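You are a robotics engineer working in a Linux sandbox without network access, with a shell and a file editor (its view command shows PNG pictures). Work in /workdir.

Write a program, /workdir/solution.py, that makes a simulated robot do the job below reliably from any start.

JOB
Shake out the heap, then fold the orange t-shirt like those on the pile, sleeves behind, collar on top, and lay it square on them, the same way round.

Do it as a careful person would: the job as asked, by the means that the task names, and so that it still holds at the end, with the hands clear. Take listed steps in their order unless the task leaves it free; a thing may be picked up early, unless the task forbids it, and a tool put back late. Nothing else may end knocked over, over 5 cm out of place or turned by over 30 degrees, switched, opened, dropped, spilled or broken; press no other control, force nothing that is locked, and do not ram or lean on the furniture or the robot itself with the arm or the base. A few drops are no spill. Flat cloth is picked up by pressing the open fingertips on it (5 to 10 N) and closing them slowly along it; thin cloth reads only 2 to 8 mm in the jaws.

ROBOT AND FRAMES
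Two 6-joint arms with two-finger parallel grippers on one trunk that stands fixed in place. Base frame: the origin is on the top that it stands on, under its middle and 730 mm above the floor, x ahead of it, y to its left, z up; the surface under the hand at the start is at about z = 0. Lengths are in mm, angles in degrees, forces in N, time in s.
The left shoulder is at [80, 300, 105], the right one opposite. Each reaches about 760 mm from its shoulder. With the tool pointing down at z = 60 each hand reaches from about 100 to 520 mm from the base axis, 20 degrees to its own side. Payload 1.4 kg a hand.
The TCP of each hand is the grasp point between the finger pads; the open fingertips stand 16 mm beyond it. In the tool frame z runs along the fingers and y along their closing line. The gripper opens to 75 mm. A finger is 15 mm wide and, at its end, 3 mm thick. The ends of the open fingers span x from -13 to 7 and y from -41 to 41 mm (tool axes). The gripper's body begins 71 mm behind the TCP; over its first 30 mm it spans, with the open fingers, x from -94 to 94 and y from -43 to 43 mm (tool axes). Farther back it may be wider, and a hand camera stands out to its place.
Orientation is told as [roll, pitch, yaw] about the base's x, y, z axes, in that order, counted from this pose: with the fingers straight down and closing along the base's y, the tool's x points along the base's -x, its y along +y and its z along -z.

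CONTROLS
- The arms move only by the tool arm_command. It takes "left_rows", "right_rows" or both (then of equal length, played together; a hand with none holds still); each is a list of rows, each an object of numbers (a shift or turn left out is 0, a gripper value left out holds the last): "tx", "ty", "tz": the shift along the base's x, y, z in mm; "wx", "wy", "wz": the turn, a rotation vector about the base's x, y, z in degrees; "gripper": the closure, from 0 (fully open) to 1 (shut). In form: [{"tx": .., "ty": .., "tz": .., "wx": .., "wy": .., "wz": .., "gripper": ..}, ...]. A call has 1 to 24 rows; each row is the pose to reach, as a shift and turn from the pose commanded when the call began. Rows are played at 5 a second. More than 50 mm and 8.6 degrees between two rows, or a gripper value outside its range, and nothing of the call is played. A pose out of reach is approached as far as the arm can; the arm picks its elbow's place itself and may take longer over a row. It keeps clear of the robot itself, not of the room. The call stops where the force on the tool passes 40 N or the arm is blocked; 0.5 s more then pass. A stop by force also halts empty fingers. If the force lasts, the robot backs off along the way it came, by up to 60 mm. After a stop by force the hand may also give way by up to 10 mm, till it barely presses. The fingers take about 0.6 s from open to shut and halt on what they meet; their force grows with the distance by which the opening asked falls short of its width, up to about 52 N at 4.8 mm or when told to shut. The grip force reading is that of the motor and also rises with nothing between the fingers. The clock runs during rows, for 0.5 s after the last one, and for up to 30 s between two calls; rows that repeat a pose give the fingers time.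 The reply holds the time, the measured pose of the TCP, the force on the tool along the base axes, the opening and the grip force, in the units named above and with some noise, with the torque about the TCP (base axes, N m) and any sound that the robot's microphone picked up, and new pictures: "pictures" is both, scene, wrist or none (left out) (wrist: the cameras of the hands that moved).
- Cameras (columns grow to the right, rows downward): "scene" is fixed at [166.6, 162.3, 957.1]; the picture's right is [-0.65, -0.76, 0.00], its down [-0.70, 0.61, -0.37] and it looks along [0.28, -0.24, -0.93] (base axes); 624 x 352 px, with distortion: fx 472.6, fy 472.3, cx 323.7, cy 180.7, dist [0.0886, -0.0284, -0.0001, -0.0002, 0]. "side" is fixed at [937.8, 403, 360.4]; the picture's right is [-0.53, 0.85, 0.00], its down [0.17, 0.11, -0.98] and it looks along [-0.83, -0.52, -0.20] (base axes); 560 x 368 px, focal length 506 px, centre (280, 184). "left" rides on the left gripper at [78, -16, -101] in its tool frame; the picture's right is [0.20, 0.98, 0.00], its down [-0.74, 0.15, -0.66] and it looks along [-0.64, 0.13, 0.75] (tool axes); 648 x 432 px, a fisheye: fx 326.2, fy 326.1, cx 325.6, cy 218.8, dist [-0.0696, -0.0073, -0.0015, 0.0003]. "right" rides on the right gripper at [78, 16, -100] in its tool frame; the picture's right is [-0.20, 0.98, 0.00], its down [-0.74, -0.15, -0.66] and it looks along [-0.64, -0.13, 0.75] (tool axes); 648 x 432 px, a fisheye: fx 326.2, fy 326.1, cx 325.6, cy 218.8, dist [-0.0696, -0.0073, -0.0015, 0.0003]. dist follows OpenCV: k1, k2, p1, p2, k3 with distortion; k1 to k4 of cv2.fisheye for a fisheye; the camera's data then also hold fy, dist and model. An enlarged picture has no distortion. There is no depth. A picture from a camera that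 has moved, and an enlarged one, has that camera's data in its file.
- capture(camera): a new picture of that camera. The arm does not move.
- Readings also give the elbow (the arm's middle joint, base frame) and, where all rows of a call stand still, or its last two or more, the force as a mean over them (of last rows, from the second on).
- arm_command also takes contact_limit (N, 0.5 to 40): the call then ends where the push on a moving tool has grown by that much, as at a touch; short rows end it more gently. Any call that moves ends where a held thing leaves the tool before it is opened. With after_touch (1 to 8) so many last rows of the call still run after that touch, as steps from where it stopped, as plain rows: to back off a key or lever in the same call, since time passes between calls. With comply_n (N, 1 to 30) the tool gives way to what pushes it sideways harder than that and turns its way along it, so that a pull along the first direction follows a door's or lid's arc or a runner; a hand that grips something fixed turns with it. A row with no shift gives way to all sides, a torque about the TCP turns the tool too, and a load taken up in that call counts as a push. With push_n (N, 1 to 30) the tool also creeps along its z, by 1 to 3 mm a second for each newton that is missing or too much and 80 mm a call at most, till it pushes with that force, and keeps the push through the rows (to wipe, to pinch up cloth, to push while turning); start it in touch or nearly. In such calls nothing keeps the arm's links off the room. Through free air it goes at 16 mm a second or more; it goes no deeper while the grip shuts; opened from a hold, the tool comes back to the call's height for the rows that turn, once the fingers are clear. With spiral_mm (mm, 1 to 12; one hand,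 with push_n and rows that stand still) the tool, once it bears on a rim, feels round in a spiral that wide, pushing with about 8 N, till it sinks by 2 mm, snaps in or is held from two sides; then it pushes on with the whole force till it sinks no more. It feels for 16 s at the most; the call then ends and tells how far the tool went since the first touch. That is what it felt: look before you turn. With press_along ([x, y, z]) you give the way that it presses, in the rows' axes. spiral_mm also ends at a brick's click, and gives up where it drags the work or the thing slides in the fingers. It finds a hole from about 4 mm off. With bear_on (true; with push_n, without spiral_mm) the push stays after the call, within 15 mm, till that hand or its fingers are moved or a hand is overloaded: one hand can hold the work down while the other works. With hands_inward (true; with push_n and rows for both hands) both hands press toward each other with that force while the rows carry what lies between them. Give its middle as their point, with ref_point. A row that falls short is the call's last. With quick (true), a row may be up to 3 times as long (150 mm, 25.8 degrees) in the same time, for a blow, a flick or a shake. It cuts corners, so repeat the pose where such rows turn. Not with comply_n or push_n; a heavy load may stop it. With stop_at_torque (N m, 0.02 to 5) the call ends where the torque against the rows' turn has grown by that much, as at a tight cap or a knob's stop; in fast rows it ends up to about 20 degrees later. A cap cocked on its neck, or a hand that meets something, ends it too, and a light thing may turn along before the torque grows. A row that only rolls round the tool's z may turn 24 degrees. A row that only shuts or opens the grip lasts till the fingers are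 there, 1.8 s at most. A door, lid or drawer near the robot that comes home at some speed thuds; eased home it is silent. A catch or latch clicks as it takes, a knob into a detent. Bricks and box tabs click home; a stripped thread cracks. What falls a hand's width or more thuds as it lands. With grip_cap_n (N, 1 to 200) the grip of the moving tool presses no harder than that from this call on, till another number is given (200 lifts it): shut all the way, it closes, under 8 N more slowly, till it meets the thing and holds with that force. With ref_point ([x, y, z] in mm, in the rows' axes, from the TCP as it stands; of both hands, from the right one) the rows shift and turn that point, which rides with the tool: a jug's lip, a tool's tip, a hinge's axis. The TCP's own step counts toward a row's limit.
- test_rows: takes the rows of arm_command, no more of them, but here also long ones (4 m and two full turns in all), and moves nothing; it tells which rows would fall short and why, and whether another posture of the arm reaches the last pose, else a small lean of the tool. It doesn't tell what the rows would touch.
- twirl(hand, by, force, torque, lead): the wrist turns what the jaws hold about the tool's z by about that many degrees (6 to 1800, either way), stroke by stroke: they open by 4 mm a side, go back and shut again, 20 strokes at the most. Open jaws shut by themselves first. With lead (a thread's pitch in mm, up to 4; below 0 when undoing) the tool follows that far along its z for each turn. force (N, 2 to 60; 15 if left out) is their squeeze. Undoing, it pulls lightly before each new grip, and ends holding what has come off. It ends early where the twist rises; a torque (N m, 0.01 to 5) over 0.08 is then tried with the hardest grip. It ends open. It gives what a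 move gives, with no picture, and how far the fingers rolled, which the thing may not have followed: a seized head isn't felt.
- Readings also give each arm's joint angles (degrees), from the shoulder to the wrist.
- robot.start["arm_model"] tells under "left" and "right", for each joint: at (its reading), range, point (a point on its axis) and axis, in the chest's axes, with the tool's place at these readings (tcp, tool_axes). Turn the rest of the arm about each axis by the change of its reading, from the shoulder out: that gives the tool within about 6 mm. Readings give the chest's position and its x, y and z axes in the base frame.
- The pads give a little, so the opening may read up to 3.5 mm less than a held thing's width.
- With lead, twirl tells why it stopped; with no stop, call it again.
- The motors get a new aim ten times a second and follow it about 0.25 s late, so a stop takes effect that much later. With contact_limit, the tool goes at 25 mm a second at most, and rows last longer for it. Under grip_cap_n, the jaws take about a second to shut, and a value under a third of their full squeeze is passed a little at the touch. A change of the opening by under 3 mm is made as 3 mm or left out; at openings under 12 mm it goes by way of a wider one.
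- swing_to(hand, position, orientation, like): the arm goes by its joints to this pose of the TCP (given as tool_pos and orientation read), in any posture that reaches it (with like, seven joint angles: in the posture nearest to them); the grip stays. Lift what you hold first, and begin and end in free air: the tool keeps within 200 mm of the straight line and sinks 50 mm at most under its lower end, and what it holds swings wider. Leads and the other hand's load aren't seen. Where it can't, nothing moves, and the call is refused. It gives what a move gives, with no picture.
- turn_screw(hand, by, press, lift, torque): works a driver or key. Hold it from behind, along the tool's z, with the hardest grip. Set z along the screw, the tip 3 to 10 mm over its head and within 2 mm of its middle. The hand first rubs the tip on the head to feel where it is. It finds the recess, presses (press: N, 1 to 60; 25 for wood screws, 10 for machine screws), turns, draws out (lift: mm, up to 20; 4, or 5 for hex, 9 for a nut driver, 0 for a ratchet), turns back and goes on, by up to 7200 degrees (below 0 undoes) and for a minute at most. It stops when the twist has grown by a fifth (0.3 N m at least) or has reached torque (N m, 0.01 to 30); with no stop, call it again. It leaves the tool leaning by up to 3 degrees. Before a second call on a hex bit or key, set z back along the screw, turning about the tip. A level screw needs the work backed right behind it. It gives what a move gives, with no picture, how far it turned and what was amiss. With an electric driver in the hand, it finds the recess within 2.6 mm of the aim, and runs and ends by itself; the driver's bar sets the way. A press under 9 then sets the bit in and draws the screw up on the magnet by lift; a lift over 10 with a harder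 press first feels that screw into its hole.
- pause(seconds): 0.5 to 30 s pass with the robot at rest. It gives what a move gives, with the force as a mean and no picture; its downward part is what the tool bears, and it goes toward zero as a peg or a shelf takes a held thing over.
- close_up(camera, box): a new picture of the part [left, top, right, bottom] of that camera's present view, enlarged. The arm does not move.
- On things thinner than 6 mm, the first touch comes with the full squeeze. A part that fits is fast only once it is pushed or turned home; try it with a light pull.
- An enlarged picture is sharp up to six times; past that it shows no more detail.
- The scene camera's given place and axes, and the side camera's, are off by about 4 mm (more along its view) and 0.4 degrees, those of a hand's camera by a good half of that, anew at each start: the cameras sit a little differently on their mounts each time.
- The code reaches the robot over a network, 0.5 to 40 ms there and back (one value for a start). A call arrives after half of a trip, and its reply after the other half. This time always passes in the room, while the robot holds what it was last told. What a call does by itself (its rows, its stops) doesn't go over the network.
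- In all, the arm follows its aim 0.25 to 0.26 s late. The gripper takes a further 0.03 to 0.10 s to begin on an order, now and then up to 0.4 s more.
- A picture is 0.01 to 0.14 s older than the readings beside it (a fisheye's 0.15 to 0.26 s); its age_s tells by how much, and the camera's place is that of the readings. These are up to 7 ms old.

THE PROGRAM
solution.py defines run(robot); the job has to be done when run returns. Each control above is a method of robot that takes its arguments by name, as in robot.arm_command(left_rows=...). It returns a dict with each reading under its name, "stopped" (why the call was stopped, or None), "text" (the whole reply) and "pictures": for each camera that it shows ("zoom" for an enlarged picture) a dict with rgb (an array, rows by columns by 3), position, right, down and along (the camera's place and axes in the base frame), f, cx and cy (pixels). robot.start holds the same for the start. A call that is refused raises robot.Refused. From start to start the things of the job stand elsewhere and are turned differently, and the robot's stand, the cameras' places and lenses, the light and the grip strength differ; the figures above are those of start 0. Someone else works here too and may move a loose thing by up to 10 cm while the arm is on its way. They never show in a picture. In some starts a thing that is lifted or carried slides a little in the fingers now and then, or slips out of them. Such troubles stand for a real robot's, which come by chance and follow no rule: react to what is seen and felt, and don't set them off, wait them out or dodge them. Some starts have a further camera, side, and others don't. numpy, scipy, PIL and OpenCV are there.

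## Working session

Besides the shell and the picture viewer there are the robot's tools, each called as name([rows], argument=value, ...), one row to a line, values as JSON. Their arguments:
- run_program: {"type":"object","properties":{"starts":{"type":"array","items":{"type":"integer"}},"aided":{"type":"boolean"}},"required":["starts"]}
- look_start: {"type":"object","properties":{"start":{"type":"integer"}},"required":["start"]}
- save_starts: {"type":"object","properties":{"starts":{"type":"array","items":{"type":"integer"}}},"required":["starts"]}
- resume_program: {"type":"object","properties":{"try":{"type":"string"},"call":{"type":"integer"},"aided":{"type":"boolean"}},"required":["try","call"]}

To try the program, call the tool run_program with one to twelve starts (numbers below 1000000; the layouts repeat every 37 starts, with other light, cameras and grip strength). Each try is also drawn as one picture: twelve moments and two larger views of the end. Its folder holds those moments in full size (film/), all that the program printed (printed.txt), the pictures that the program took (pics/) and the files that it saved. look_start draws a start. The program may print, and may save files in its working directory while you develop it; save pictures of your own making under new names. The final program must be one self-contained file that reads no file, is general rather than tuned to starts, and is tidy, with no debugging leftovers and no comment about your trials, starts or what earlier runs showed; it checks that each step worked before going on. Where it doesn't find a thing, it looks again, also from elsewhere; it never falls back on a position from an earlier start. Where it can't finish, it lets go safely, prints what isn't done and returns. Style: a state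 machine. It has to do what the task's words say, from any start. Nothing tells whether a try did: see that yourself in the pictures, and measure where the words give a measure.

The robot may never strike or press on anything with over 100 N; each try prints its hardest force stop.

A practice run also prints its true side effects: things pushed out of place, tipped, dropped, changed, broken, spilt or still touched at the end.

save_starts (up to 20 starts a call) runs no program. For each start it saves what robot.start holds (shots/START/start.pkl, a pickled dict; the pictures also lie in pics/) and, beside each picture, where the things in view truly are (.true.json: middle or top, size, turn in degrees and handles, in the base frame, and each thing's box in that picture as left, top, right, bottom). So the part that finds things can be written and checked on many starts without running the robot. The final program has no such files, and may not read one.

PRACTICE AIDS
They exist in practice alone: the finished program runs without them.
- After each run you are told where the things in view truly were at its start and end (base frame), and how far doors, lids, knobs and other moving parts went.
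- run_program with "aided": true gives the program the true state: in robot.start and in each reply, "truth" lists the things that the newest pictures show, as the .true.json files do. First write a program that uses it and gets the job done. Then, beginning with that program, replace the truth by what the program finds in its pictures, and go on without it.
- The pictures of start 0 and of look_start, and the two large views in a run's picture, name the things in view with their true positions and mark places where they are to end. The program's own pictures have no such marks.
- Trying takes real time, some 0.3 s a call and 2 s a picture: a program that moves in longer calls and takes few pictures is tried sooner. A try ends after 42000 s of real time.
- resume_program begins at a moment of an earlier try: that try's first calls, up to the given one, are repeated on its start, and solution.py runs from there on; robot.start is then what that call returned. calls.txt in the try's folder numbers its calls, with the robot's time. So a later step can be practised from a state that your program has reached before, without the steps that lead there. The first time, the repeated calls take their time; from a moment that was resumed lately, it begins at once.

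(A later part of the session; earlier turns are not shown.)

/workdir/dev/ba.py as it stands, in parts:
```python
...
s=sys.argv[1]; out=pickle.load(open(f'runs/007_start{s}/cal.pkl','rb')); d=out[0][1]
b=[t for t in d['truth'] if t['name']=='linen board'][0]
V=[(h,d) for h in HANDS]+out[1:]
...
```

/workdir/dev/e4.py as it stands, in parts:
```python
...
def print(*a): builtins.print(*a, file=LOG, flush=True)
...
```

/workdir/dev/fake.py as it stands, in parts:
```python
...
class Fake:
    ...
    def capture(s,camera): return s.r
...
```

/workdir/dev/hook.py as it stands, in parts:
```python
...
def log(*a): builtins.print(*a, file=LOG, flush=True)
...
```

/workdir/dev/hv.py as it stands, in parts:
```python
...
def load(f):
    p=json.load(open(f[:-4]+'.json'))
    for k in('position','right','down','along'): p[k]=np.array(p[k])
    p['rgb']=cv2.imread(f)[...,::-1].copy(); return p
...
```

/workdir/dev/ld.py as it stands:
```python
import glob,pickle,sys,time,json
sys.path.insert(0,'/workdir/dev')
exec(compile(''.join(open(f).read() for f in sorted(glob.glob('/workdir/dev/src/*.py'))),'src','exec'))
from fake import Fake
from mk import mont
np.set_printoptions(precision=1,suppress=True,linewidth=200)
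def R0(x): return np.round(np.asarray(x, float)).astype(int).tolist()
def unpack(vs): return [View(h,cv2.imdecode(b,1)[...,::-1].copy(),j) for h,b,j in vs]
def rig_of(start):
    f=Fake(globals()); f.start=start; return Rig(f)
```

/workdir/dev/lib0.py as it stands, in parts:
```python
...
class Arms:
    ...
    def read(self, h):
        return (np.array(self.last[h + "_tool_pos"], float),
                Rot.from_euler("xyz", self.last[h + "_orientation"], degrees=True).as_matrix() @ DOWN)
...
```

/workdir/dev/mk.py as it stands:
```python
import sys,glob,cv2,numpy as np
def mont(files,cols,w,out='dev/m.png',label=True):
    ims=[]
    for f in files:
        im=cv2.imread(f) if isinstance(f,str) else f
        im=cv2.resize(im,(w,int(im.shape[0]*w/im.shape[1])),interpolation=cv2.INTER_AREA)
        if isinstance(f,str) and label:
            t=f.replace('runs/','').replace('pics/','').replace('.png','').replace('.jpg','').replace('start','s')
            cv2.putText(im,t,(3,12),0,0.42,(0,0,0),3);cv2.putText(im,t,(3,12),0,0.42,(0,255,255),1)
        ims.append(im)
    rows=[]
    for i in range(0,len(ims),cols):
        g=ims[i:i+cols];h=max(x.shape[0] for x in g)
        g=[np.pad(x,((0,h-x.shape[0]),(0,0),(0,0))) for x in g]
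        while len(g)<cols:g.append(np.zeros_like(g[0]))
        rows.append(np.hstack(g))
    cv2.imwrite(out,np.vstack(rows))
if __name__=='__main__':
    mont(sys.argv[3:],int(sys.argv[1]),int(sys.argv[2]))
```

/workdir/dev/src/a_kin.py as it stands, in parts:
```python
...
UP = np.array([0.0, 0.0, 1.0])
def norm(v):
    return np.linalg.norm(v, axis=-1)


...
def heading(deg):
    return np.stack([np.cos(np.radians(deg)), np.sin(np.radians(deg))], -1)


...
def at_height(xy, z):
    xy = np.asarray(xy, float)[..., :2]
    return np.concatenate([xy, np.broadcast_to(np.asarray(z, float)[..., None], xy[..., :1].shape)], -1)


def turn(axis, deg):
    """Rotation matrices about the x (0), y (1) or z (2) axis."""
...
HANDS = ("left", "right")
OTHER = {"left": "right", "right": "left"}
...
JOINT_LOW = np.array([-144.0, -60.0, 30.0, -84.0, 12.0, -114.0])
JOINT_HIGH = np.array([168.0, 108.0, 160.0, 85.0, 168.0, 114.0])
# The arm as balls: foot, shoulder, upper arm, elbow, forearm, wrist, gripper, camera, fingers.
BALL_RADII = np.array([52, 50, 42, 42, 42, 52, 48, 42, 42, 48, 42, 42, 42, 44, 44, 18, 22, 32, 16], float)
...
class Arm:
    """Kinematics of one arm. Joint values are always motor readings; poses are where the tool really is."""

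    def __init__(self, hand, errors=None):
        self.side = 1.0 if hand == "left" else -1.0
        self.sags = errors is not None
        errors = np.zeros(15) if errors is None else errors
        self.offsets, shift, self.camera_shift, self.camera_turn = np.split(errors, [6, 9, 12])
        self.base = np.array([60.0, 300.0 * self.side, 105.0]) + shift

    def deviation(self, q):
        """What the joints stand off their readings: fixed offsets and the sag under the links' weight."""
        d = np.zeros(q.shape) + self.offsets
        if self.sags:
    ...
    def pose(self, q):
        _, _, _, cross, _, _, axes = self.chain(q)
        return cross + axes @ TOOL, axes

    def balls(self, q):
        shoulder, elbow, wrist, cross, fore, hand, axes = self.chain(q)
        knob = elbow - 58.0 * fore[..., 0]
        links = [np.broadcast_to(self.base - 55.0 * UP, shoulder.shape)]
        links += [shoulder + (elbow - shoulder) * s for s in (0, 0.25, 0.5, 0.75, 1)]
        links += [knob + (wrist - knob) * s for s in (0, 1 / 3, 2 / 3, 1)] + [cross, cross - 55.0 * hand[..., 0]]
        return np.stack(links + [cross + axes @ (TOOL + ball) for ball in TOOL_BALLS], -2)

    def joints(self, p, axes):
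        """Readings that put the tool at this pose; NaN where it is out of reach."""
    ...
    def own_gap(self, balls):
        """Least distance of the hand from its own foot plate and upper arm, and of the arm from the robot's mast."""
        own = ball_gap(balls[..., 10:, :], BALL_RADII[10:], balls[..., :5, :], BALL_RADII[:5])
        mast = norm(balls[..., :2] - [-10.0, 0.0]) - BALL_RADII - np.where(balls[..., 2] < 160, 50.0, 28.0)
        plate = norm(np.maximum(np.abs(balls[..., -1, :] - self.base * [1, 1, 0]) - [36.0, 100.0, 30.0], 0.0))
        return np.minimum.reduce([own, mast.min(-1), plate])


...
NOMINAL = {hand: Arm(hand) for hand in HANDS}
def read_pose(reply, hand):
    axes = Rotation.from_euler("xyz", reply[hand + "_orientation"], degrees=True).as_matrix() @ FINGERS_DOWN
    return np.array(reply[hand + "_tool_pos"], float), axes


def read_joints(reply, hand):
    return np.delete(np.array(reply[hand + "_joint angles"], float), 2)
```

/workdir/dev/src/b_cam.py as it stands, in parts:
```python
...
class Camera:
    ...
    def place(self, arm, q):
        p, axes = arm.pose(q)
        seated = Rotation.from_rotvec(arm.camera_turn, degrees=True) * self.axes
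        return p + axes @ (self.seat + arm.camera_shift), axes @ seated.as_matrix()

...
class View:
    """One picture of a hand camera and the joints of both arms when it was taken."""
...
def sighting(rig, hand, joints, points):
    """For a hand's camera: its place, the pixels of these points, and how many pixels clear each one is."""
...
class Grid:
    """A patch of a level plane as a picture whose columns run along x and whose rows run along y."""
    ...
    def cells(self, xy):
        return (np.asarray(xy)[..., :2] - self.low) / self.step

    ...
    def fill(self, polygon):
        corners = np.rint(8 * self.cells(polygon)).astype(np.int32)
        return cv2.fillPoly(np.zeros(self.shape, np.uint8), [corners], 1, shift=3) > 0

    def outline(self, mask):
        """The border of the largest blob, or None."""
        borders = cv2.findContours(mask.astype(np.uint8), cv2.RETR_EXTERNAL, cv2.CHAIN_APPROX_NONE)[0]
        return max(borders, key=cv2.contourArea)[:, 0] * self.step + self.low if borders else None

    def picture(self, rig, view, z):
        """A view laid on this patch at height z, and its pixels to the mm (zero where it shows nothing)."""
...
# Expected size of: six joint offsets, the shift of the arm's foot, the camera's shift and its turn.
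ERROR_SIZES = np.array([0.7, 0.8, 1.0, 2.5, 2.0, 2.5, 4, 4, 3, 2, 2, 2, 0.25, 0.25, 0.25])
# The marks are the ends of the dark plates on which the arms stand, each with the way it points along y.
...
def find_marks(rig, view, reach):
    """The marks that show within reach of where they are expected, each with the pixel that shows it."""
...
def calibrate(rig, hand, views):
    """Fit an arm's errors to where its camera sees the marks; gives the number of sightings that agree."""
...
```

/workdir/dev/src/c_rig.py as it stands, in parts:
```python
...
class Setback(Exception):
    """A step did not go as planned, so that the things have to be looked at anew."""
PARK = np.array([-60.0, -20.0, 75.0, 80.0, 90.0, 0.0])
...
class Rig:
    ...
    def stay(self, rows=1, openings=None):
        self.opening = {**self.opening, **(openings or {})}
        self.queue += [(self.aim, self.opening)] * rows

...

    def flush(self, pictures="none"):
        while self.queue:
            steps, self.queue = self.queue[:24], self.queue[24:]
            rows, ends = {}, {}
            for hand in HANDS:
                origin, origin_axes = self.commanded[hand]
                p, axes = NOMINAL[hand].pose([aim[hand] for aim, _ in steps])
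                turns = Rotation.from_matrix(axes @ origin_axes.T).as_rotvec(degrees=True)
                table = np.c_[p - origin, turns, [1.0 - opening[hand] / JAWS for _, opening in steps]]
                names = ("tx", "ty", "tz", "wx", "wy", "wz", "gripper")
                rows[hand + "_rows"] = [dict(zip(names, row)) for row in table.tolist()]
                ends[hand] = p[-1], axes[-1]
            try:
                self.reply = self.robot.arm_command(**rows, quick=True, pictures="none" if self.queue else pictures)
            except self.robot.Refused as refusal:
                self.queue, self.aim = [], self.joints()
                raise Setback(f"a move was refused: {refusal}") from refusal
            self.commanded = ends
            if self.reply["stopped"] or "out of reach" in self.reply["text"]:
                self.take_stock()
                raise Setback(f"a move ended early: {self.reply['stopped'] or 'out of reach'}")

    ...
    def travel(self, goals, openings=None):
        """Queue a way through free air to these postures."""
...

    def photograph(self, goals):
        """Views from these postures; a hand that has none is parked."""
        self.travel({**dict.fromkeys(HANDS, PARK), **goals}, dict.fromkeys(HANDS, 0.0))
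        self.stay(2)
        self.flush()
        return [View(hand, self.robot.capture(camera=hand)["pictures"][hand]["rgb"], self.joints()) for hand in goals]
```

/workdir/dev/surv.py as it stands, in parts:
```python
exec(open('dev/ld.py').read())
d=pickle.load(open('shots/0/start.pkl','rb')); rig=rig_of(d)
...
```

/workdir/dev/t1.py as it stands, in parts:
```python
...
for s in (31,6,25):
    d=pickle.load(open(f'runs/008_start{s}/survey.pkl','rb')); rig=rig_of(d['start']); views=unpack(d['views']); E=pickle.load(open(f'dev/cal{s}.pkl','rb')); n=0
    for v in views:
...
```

```bash
cd /workdir && cat >> dev/ld.py <<'E'
def top(im): return np.ascontiguousarray(np.swapaxes(im,0,1)[::-1,::-1,::-1]).clip(0,255).astype('u1')
def rect(t): return np.array(t['centre'][:2])+np.array([[1,1],[1,-1],[-1,-1],[-1,1]])*t['size'][:2]/2@turn(2,t['yaw'])[:2,:2].T
def truth0(s):
    T={}
    for f in glob.glob(f'/workdir/shots/{s%37}/pics/*.true.json'):
        for t in json.load(open(f))['things']: T[t['name']]=t
    return T
E
cat > dev/tcal.py <<'E'
exec(open('dev/ld.py').read())
ims=[]
for s in (4,6,25,3,20,33):
    d=pickle.load(open(f'runs/009_start{s}/survey.pkl','rb')); rig=rig_of(d['start']); views=unpack(d['views'])
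    for h in HANDS:
        t=time.process_time(); n=calibrate(rig,h,views); a=rig.arms[h]; t=time.process_time()-t
        e=np.array([norm(sighting(rig,h,v.joints,m[None])[1][0]-p) for v in views if v.hand==h for m,p in find_marks(rig,v,12.)])
        d8=pickle.load(open(f'runs/008_start{s}/survey.pkl','rb'))
        print(s,h[0],n,len(e),'%.1f px %.1fs'%(np.median(e),t),a.offsets,a.base-NOMINAL[h].base,a.camera_shift,'touch',np.array([min((a.pose(q)[0]+a.pose(q)[1]@[x,y,16])[2] for x in(-7,7) for y in (-18,18)) for k,q,F in d8['touches'] if k==h]))
    pickle.dump({h:np.r_[a.offsets,a.base-NOMINAL[h].base,a.camera_shift,a.camera_turn] for h,a in rig.arms.items()},open(f'dev/cal{s}.pkl','wb'))
    b=rect(truth0(s)['linen board']); g=Grid(b.mean(0),220,2); c=[]
    for v in views+unpack(d8['views']):
        im,w=g.picture(rig,v,4); im[w==0]=0; im=im.astype('u1'); cv2.polylines(im,[(g.cells(b)*8).astype('i4')],True,(255,255,0),1,16,3); im=top(im); cv2.putText(im,f'{s}{v.hand[0]}',(3,14),0,.5,(0,0,255)); c.append((w.mean(),im))
    ims+=[x[1] for x in sorted(c,key=lambda x:-x[0])[:7]]
mont(ims,7,221)
E
python3 dev/tcal.py
```

```text
4 l 15 15 0.6 px 1.3s [ 0.2  0.3  0.4  0.9  1.2 -1.8] [ 8.7 -3.4 -0.8] [ 0.8 -0.2  0.1] touch [-12.7 -26.8]
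4 r 11 12 0.7 px 1.3s [ 0.1  0.2  0.6  2.4  1.4 -2.4] [12.4  3.7 -0.5] [-1.5 -1.1 -1.6] touch [ -2.6 -28.5 -23.6]Traceback (most recent call last):
  File "/workdir/dev/tcal.py", line 11, in <module>
    b=rect(truth0(s)['linen board']); g=Grid(b.mean(0),220,2); c=[]
           ~~~~~~~~~^^^^^^^^^^^^^^^
KeyError: 'linen board'
```

View /workdir/dev/m.png

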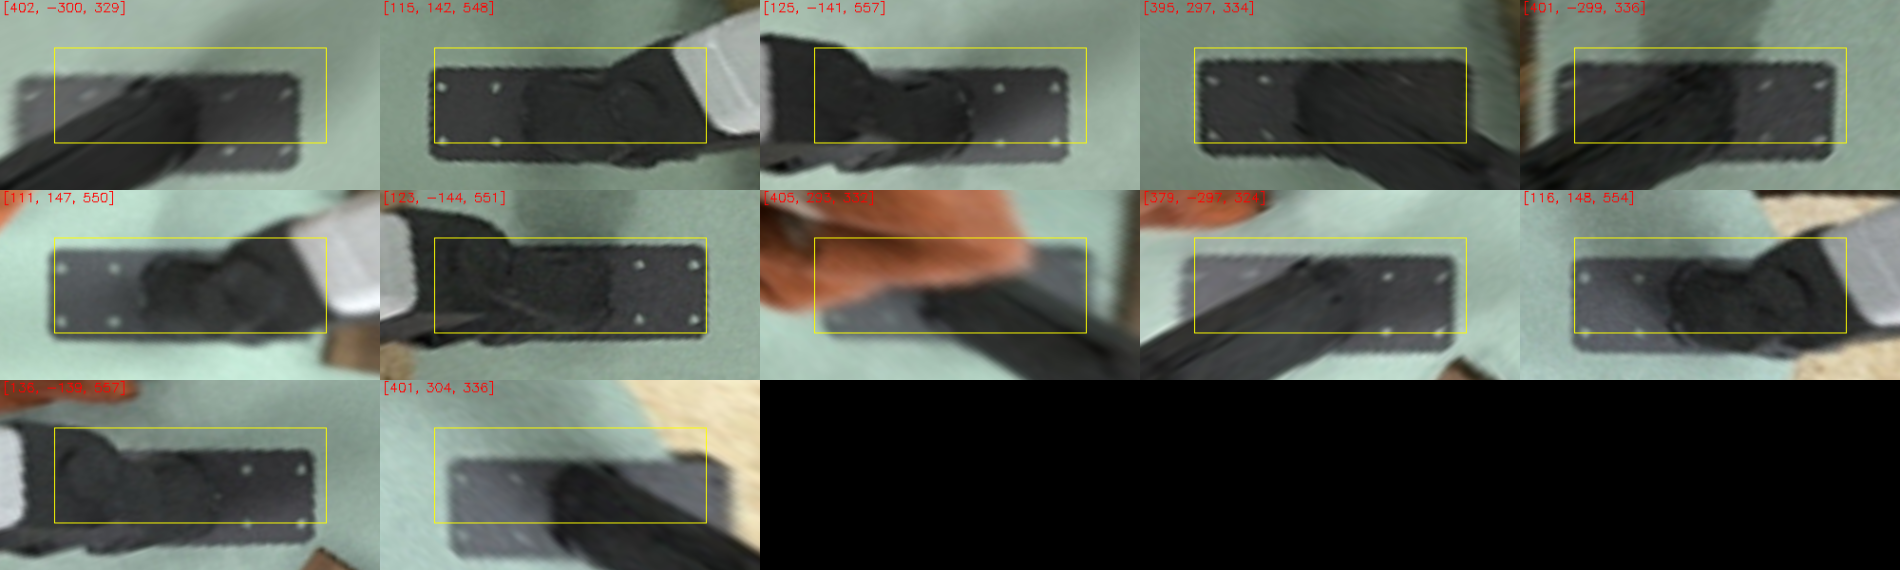

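```bash
cd /workdir && sed -i "s/    b=rect(truth0/    if 'linen board' not in truth0(s): continue\n    b=rect(truth0/" dev/tcal.py && sed -i 's/2.0, 2.5, 4, 4, 3, 2/2.0, 2.5, 8, 8, 5, 2/' dev/src/b_cam.py && python3 dev/tcal.py; python3 - <<'E'
exec(open('/workdir/dev/ld.py').read())
for s in (4,6,25,3,20,33):
    E=pickle.load(open(f'/workdir/dev/cal{s}.pkl','rb')); d=pickle.load(open(f'/workdir/shots/{s}/start.pkl','rb'))
    print(s,[Arm(h,E[h]).pose(read_joints(d,h))[0]-read_pose(d,h)[0] for h in HANDS], [[j['point'] for j in d['arm_model'][h]['joints']][:1] if 'joints' in d['arm_model'][h] else list(d['arm_model'][h]) for h in HANDS])
E
```

```text
4 l 15 15 0.7 px 1.3s [ 0.2  0.3  0.6  0.8  1.2 -1.8] [ 8.8 -3.6 -0.3] [ 1.  -0.4 -0. ] touch [-12.6 -26.7]
4 r 11 12 0.6 px 1.3s [ 0.2  0.1  0.6  2.5  1.4 -2.4] [13.5  4.5 -1.2] [-1.6 -0.9 -1.7] touch [ -2.9 -28.8 -23.9]
6 l 10 13 1.0 px 1.2s [-0.6  0.2  0.4 -2.9 -1.7  0.4] [-9.1  3.3  1.3] [-3.2  3.4  0.9] touch [ -5.4 -21.9]
6 r 11 11 0.5 px 1.2s [ 0.1  0.1  0.4 -1.1  0.4 -1.1] [ 0.8  1.8 -0.8] [-1.1 -0.3  0.6] touch [-12.2]
25 l 15 15 0.7 px 1.2s [-0.2  0.3  0.5  0.3 -0.1 -2.5] [ 5.4 -2.1 -0.2] [ 0.7  1.4 -1.4] touch [-4.2]
25 r 14 14 0.6 px 1.3s [ 0.3 -0.   0.7  0.8  0.2  7. ] [ 5.  -5.4  1.7] [-2.7 -2.  -0.2] touch [-5.1 27.5]
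3 l 12 12 0.6 px 1.3s [ 0.7 -0.6 -0.6 -1.3  2.6  2.8] [-7.7 -0.   0.1] [-0.4 -0.8 -0.2] touch [ -0.7 -12.5 -17.4]
3 r 13 15 0.7 px 1.2s [ 0.7 -0.4  0.2 -2.9  2.3 -2.1] [-9.1  5.8  2.3] [ 0.4 -0.1  0.2] touch [-1.9 -1.1 -4.2 -2.5]
20 l 15 15 0.6 px 1.3s [ 0.1 -0.1 -0.   1.2  0.7 -3.8] [ 5.9 -3.3 -0.3] [ 0.3 -0.9 -1.5] touch [ -2.1  -3.7 -18.5 -21.8]
20 r 16 16 0.6 px 1.3s [ 0.4  0.2  0.4 -0.1  1.1 -0.3] [4.2 1.8 0.6] [-0.9 -2.3 -0.6] touch [ -3.   -3.1 -10.7  -5.6]
33 l 13 14 0.5 px 1.3s [-0.3  0.1  0.4  2.5  0.2  1.8] [10.6 -0.1 -2.1] [-2.3  0.5  1.2] touch [ -3.4  -6.3 -28.4 -25.6]
33 r 13 15 0.8 px 1.3s [ 0.5 -0.   0.  -2.7  2.   1.6] [-8.8  2.3  0.2] [0.8 1.1 0.3] touch [-2.6 -2.2 -5.1 -5. ]
4 [array([ 1.9, -0. , -7.8]), array([-0.5, -0.2, -5.8])] [['at', 'range', 'point', 'axis', 'slides', 'tcp', 'tool_axes'], ['at', 'range', 'point', 'axis', 'slides', 'tcp', 'tool_axes']]
6 [array([-0. ,  1.4, -8.8]), array([ 3.1,  0.2, -8.5])] [['at', 'range', 'point', 'axis', 'slides', 'tcp', 'tool_axes'], ['at', 'range', 'point', 'axis', 'slides', 'tcp', 'tool_axes']]
25 [array([ 0.5,  0.4, -8.7]), array([-1.9, -0.1, -4.7])] [['at', 'range', 'point', 'axis', 'slides', 'tcp', 'tool_axes'], ['at', 'range', 'point', 'axis', 'slides', 'tcp', 'tool_axes']]
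3 [array([-1. ,  0.7, -0.2]), array([ 1.1,  1.8, -3.3])] [['at', 'range', 'point', 'axis', 'slides', 'tcp', 'tool_axes'], ['at', 'range', 'point', 'axis', 'slides', 'tcp', 'tool_axes']]
20 [array([-0. ,  1. , -3.5]), array([ 1.6,  0.7, -7.1])] [['at', 'range', 'point', 'axis', 'slides', 'tcp', 'tool_axes'], ['at', 'range', 'point', 'axis', 'slides', 'tcp', 'tool_axes']]
33 [array([-2.1,  1.2, -6.7]), array([ 1.5,  0.7, -7.4])] [['at', 'range', 'point', 'axis', 'slides', 'tcp', 'tool_axes'], ['at', 'range', 'point', 'axis', 'slides', 'tcp', 'tool_axes']]
```

View /workdir/dev/m.png

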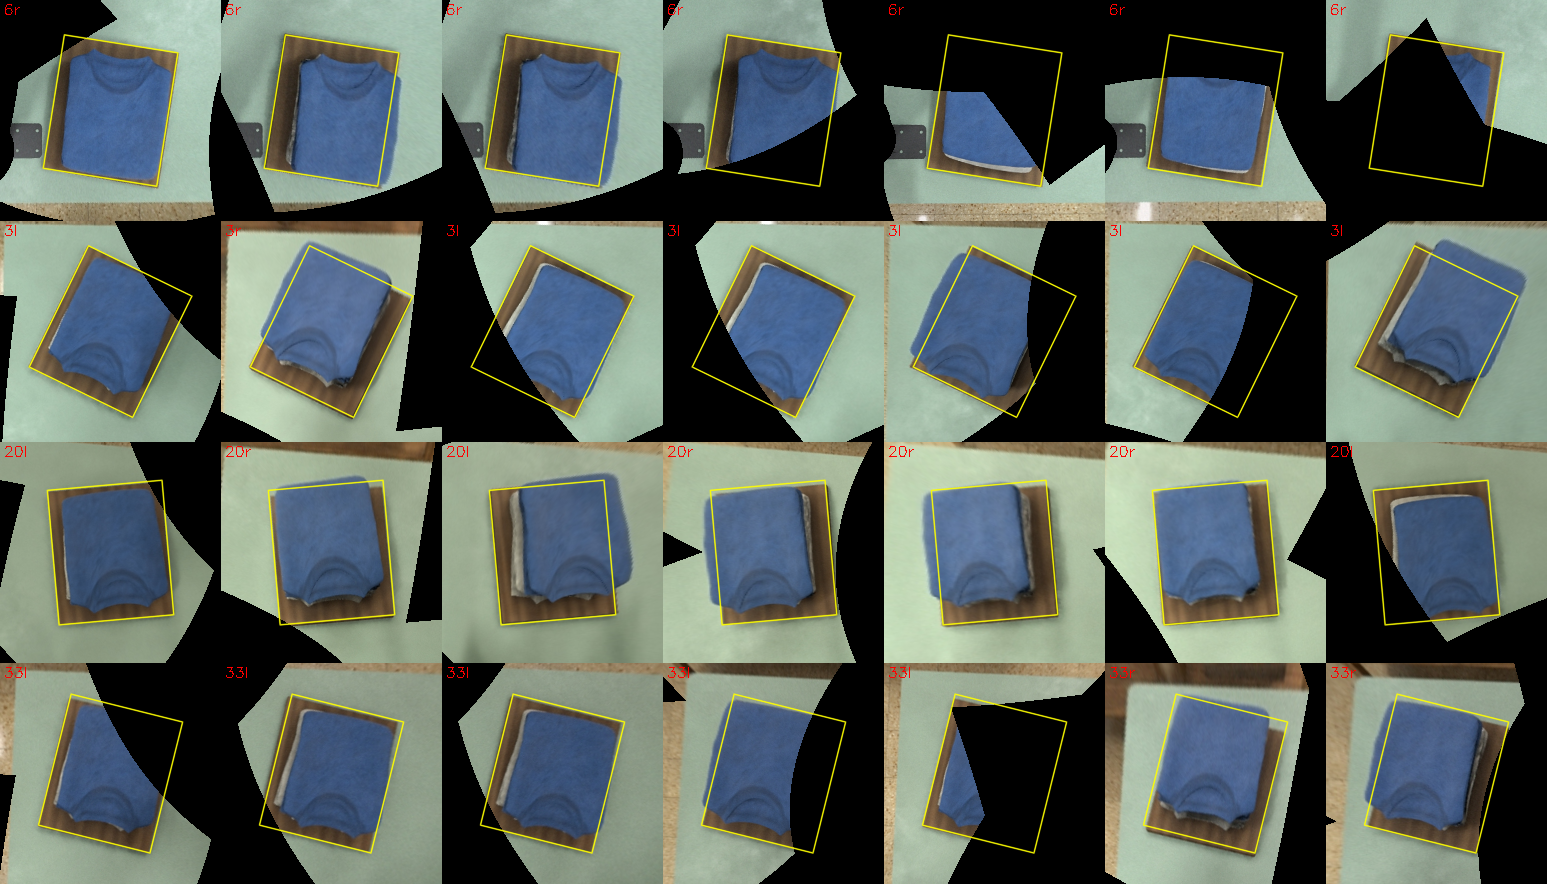

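```bash
cd /workdir && python3 - <<'E'
s=open('dev/src/a_kin.py').read()
s=s.replace('''    def __init__(self, hand, errors=None):
        self.side = 1.0 if hand == "left" else -1.0
        self.sags = errors is not None
        errors = np.zeros(15) if errors is None else errors
        self.offsets, shift, self.camera_shift, self.camera_turn = np.split(errors, [6, 9, 12])
        self.base = np.array([60.0, 300.0 * self.side, 105.0]) + shift
''','''    def __init__(self, hand, errors=None):
        self.side = 1.0 if hand == "left" else -1.0
        self.foot = self.base = np.array([60.0, 300.0 * self.side, 105.0])
        self.offsets, self.sags = np.zeros(6), False
        if errors is not None:
            # The joints' offsets turn the tool everywhere, but hardly shift it in the middle of its range.
            middle = self.pose(MID_RANGE)[0]
            self.offsets, shift, self.camera_shift, self.camera_turn = np.split(errors, [6, 9, 12])
            self.base, self.sags = self.foot + shift + middle - self.pose(MID_RANGE)[0], True
''')
s=s.replace("# The arm as balls","MID_RANGE = np.array([0.0, 25.0, 75.0, 80.0, 90.0, 0.0])\n# The arm as balls")
s=s.replace("self.base - 55.0 * UP","self.foot - 55.0 * UP").replace("self.base * [1, 1, 0]","self.foot * [1, 1, 0]")
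open('dev/src/a_kin.py','w').write(s)
s=open('dev/src/b_cam.py').read()
s=s.replace("[0.7, 0.8, 1.0, 2.5, 2.0, 2.5, 8, 8, 5, 2, 2, 2,","[0.5, 0.4, 0.5, 2.5, 2.0, 3.0, 1.2, 1.2, 1.2, 1.6, 1.6, 1.6,")
open('dev/src/b_cam.py','w').write(s)
E
cat > dev/src/d_look.py <<'E'
# ---------------------------------------------------------------- looking

# Postures from which a hand's camera sees the marks and, between them, everything within the arm's reach.
SURVEY = np.array([
    [8, 23, 35, 67, 77, -109], [38, -10, 111, 76, 145, -95], [38, -36, 130, 76, 143, -77],
    [1, -29, 126, 70, 138, -91], [-67, -19, 118, 71, 130, -63], [-106, -26, 107, 77, 132, -107],
    [-111, -41, 99, 76, 100, 109], [-47, -30, 97, 80, 21, 108], [-25, -41, 131, 71, 23, 80],
    [-4, -17, 94, 63, 81, 106], [26, 13, 105, -2, 24, 107], [44, 4, 102, -14, 24, 104],
    [58, 13, 76, 80, 84, 93], [42, -4, 107, 78, 34, 73], [39, -17, 110, 78, 57, 28],
    [46, 23, 53, 77, 76, -49], [51, 16, 71, 60, 60, -62]], float)


def redness(tint):
    return tint[..., 0] - tint[..., 1]


def blueness(tint):
    return tint[..., 2] - tint[..., 1]


def is_table(tint):
    return (np.abs(redness(tint)) < 0.11) & (np.abs(blueness(tint)) < 0.13) & (tint[..., 1] > -0.9)


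def is_orange(tint):
    return (redness(tint) > 0.46) & (blueness(tint) < -0.1)


def is_blue(tint):
    return blueness(tint) - redness(tint) > 0.3


def disc(radius):
    return cv2.getStructuringElement(cv2.MORPH_ELLIPSE, (2 * radius + 1,) * 2)


def opened(mask, radius):
    return cv2.morphologyEx(mask.astype(np.uint8), cv2.MORPH_OPEN, disc(radius)) > 0


def closed(mask, radius):
    return cv2.morphologyEx(mask.astype(np.uint8), cv2.MORPH_CLOSE, disc(radius)) > 0


def depth_in(mask, step):
    """Distance from a mask's border, positive inside."""
    inner, outer = (cv2.distanceTransform(m.astype(np.uint8), cv2.DIST_L2, 5) for m in (mask, ~mask))
    return np.where(mask, inner - 0.5, 0.5 - outer) * step


class Mosaic:
    """Several views laid on one level patch. Colours are tints: logarithms relative to the table's colour."""

    def __init__(self, eyes, views, grid, z):
        self.grid = grid
        pictures, self.details = map(np.array, zip(*(grid.picture(eyes.rig, view, z) for view in views)))
        self.tints = np.log(pictures + 4.0) - np.array([eyes.table_colour[v.hand] for v in views])[:, None, None]
        self.seen = self.details.max(0) > 0.1
        weights = self.details ** 6 + 1e-20
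        self.tint = (self.tints * weights[..., None]).sum(0) / weights.sum(0)[..., None]

    def share(self, test):
        return (test(self.tints) * self.details ** 2).sum(0) / ((self.details ** 2).sum(0) + 1e-9) * self.seen

    def mask(self, test):
        """Where all good views agree on the colour; this leaves out what a raised thing only hides."""
        return (test(self.tints) | (self.details < 0.55 * self.details.max(0))).all(0) & self.seen


class Eyes:
    """Chooses where to look from, and takes the views."""

    def __init__(self, rig):
        self.rig, self.table_colour = rig, {}
        self.postures = rig.random.uniform([-130, -45, 35, -50, 18, -110], [160, 70, 150, 83, 162, 110], (14000, 6))
        arm = rig.arms["left"]
        balls, (origins, axes) = arm.balls(self.postures), rig.cameras["left"].place(arm, self.postures)
        high = ((balls[:, 5:, 2] - BALL_RADII[5:]).min(1) > 175) & (origins[:, 2] > 330) & (axes[:, 2, 2] < -0.3)
        clear = (arm.own_gap(balls) > 50) & ((norm(balls[..., :2]) - BALL_RADII).min(1) > 90)
        self.postures = self.postures[high & clear & (balls[..., 1].min(1) > -100)]

    def survey(self, hand, jitter=0.0):
        postures = np.clip(SURVEY + self.rig.random.uniform(-jitter, jitter, SURVEY.shape), JOINT_LOW, JOINT_HIGH)
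        return [self.rig.photograph(hand, q) for q in postures]

    def learn_colours(self, views):
        grid = Grid([[0.0, -180.0], [260.0, 180.0]], 0.0, 6.0)
        for hand in HANDS:
            pictures = [grid.picture(self.rig, view, 0.0) for view in views if view.hand == hand]
            colours = np.log(np.concatenate([rgb[detail > 0] for rgb, detail in pictures]) + 4.0)
            self.table_colour[hand] = np.median(colours - colours[:, 1:2], 0) + np.median(colours[:, 1])

    def look(self, points, count, z=0.0):
        """Views that show edges of any direction at these points sharply, and not from behind."""
        points, options, blurs = at_height(points, z), [], []
        for hand in HANDS:
            origins, _, margins = sighting(self.rig, hand, {hand: self.postures, OTHER[hand]: PARK}, points)
            away = points - origins[:, None]
            behind = np.maximum(away[..., :2] @ heading(np.arange(0.0, 360.0, 90.0)).T / -away[..., 2:], 0.0)
            pixel = norm(away) ** 2 / -away[..., 2] / self.rig.cameras[hand].focal[0]
            blurs.append(np.where((margins > 8)[..., None], 2.0 * pixel[..., None] + 8.0 * behind, 60.0))
            options += [(hand, q) for q in self.postures]
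        blurs, chosen = np.concatenate(blurs).reshape(len(options), -1), [0] * count
        for i in list(range(count)) * 2:
            others = blurs[chosen[:i] + chosen[i + 1:]].min(0, initial=60.0)
            chosen[i] = int(np.minimum(blurs, others).sum(1).argmin())
        return [self.rig.photograph(*options[i]) for i in sorted(set(chosen))]


# ---------------------------------------------------------------- the table

class Table:
    """Where the table is free for the shirt, and how high a hand has to stay elsewhere."""

    def __init__(self):
        self.grid = Grid([[-620.0, -980.0], [900.0, 980.0]], 0.0, 6.0)
        self.bare = np.zeros(self.grid.shape, bool)
        self.room = self.inland = self.heights = None

    def update(self, eyes, views):
        mosaic = Mosaic(eyes, views, self.grid, 0.0)
        bare = mosaic.share(lambda tint: is_table(tint) | is_orange(tint)) > 0.3
        if self.inland is None:
            border = self.grid.outline(opened(mosaic.share(is_table) > 0.5, 3))
            if border is None:
                raise Setback("the table is not in sight")
            self.inland = depth_in(self.grid.fill(cv2.convexHull(border.astype(np.float32))[:, 0]), self.grid.step)
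            self.bare = bare
        self.bare = np.where(mosaic.details.max(0) > 0.42, bare, self.bare) & (self.inland > 0)
        self.room = depth_in(opened(closed(self.bare, 2), 2), self.grid.step)
        self.heights = np.select([self.inland < -50, (self.room < 0) & (self.inland > 10)], [150.0, 66.0], 0.0)
        return mosaic


E
python3 - <<'E'
s=open('/workdir/dev/src/c_rig.py').read()
s=s[:s.index('    def photograph')]+'''    def photograph(self, hand, q):
        """A view from this posture, with the other arm parked."""
        self.travel({hand: q, OTHER[hand]: PARK}, dict.fromkeys(HANDS, 0.0))
        self.stay(2)
        self.flush()
        return View(hand, self.robot.capture(camera=hand)["pictures"][hand]["rgb"], self.joints())


'''
s=s.replace('def flush(self, pictures="none"):','def flush(self):').replace(', pictures="none" if self.queue else pictures','')
open('/workdir/dev/src/c_rig.py','w').write(s)
E
cat >> dev/ld.py <<'E'
def show(tint): return top(np.exp(tint)*[140,168,146])
E
cat > dev/tcal.py <<'E'
exec(open('dev/ld.py').read())
ims=[]
for s in (4,6,25,3,20,33):
    d=pickle.load(open(f'runs/009_start{s}/survey.pkl','rb')); rig=rig_of(d['start']); views=unpack(d['views']); eyes=Eyes(rig)
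    for h in HANDS:
        n=calibrate(rig,h,views); a=rig.arms[h]
        e=np.array([norm(sighting(rig,h,v.joints,m[None])[1][0]-p) for v in views if v.hand==h for m,p in find_marks(rig,v,12.)])
        print(s,h[0],n,len(e),'%.1f px'%(np.median(e)),a.offsets,a.camera_shift)
    t=time.process_time(); eyes.learn_colours(views); T=Table(); m=T.update(eyes,views); print(len(eyes.postures),time.process_time()-t,[np.exp(c) for c in eyes.table_colour.values()])
    tint=m.tint.copy(); tint[~m.seen]=-3; tint[abs(T.room)<4]=[1,1,-3]; tint[abs(T.inland+50)<4]=[1,-3,-3]
    ims.append(show(tint))
mont(ims,3,600)
E
python3 dev/tcal.py
```

```text
4 l 14 15 0.7 px [ 0.1 -0.1  0.5  1.1  1.2 -1.8] [ 0.1 -0.1  0.3]
4 r 11 12 0.6 px [ 0.2 -0.1  0.2  3.   1.5 -2.4] [-1.5 -1.2 -1.5]
380 1.8057740079999998 [array([143.7, 162. , 145.3], dtype=float32), array([157.1, 171.5, 150.3], dtype=float32)]
6 l 9 13 1.0 px [-0.5 -0.1  0.4 -2.9 -1.6  0.6] [-2.8  2.6  0.6]
6 r 11 11 0.5 px [-0.1 -0.4  0.4 -0.8  0.4 -1.2] [-1.5 -0.4  1.2]
379 1.8030679280000008 [array([161. , 187. , 171.4], dtype=float32), array([144.2, 165. , 149.5], dtype=float32)]
25 l 15 15 0.7 px [-0.3 -0.   0.4  0.6 -0.2 -2.5] [ 0.3  1.6 -1.1]
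25 r 13 13 0.5 px [ 0.3 -0.   0.4  1.1  0.2  7. ] [-1.8 -2.  -0.5]
379 1.7380007049999993 [array([149.8, 172. , 162.3], dtype=float32), array([162.7, 187. , 174.1], dtype=float32)]
3 l 12 12 0.7 px [ 0.8 -0.1 -0.3 -1.8  2.6  2.8] [-0.6 -1.1 -0. ]
3 r 14 15 0.5 px [ 0.6 -0.3  0.1 -2.8  2.2 -2.2] [0.2 0.1 0.8]
379 1.796826481 [array([132.3, 154. , 135.1], dtype=float32), array([156.4, 172. , 148.1], dtype=float32)]
20 l 15 15 0.7 px [ 0.1 -0.1 -0.1  1.2  0.7 -3.8] [ 0.1 -0.8 -1.1]
20 r 16 16 0.6 px [ 0.2 -0.1  0.5  0.   1.  -0.3] [-1.6 -2.3 -0.2]
377 1.7683863419999994 [array([129. , 143. , 118.7], dtype=float32), array([151.1, 167. , 139.8], dtype=float32)]
33 l 13 13 0.8 px [-0.2 -0.2  0.1  2.9  0.3  1.8] [-1.5  0.4  0.9]
33 r 13 15 0.7 px [ 0.4 -0.2  0.1 -2.6  2.   1.6] [0.1 0.8 0.5]
377 1.8377888840000018 [array([129.8, 144. , 124.3], dtype=float32), array([142.4, 158. , 139.4], dtype=float32)]
```

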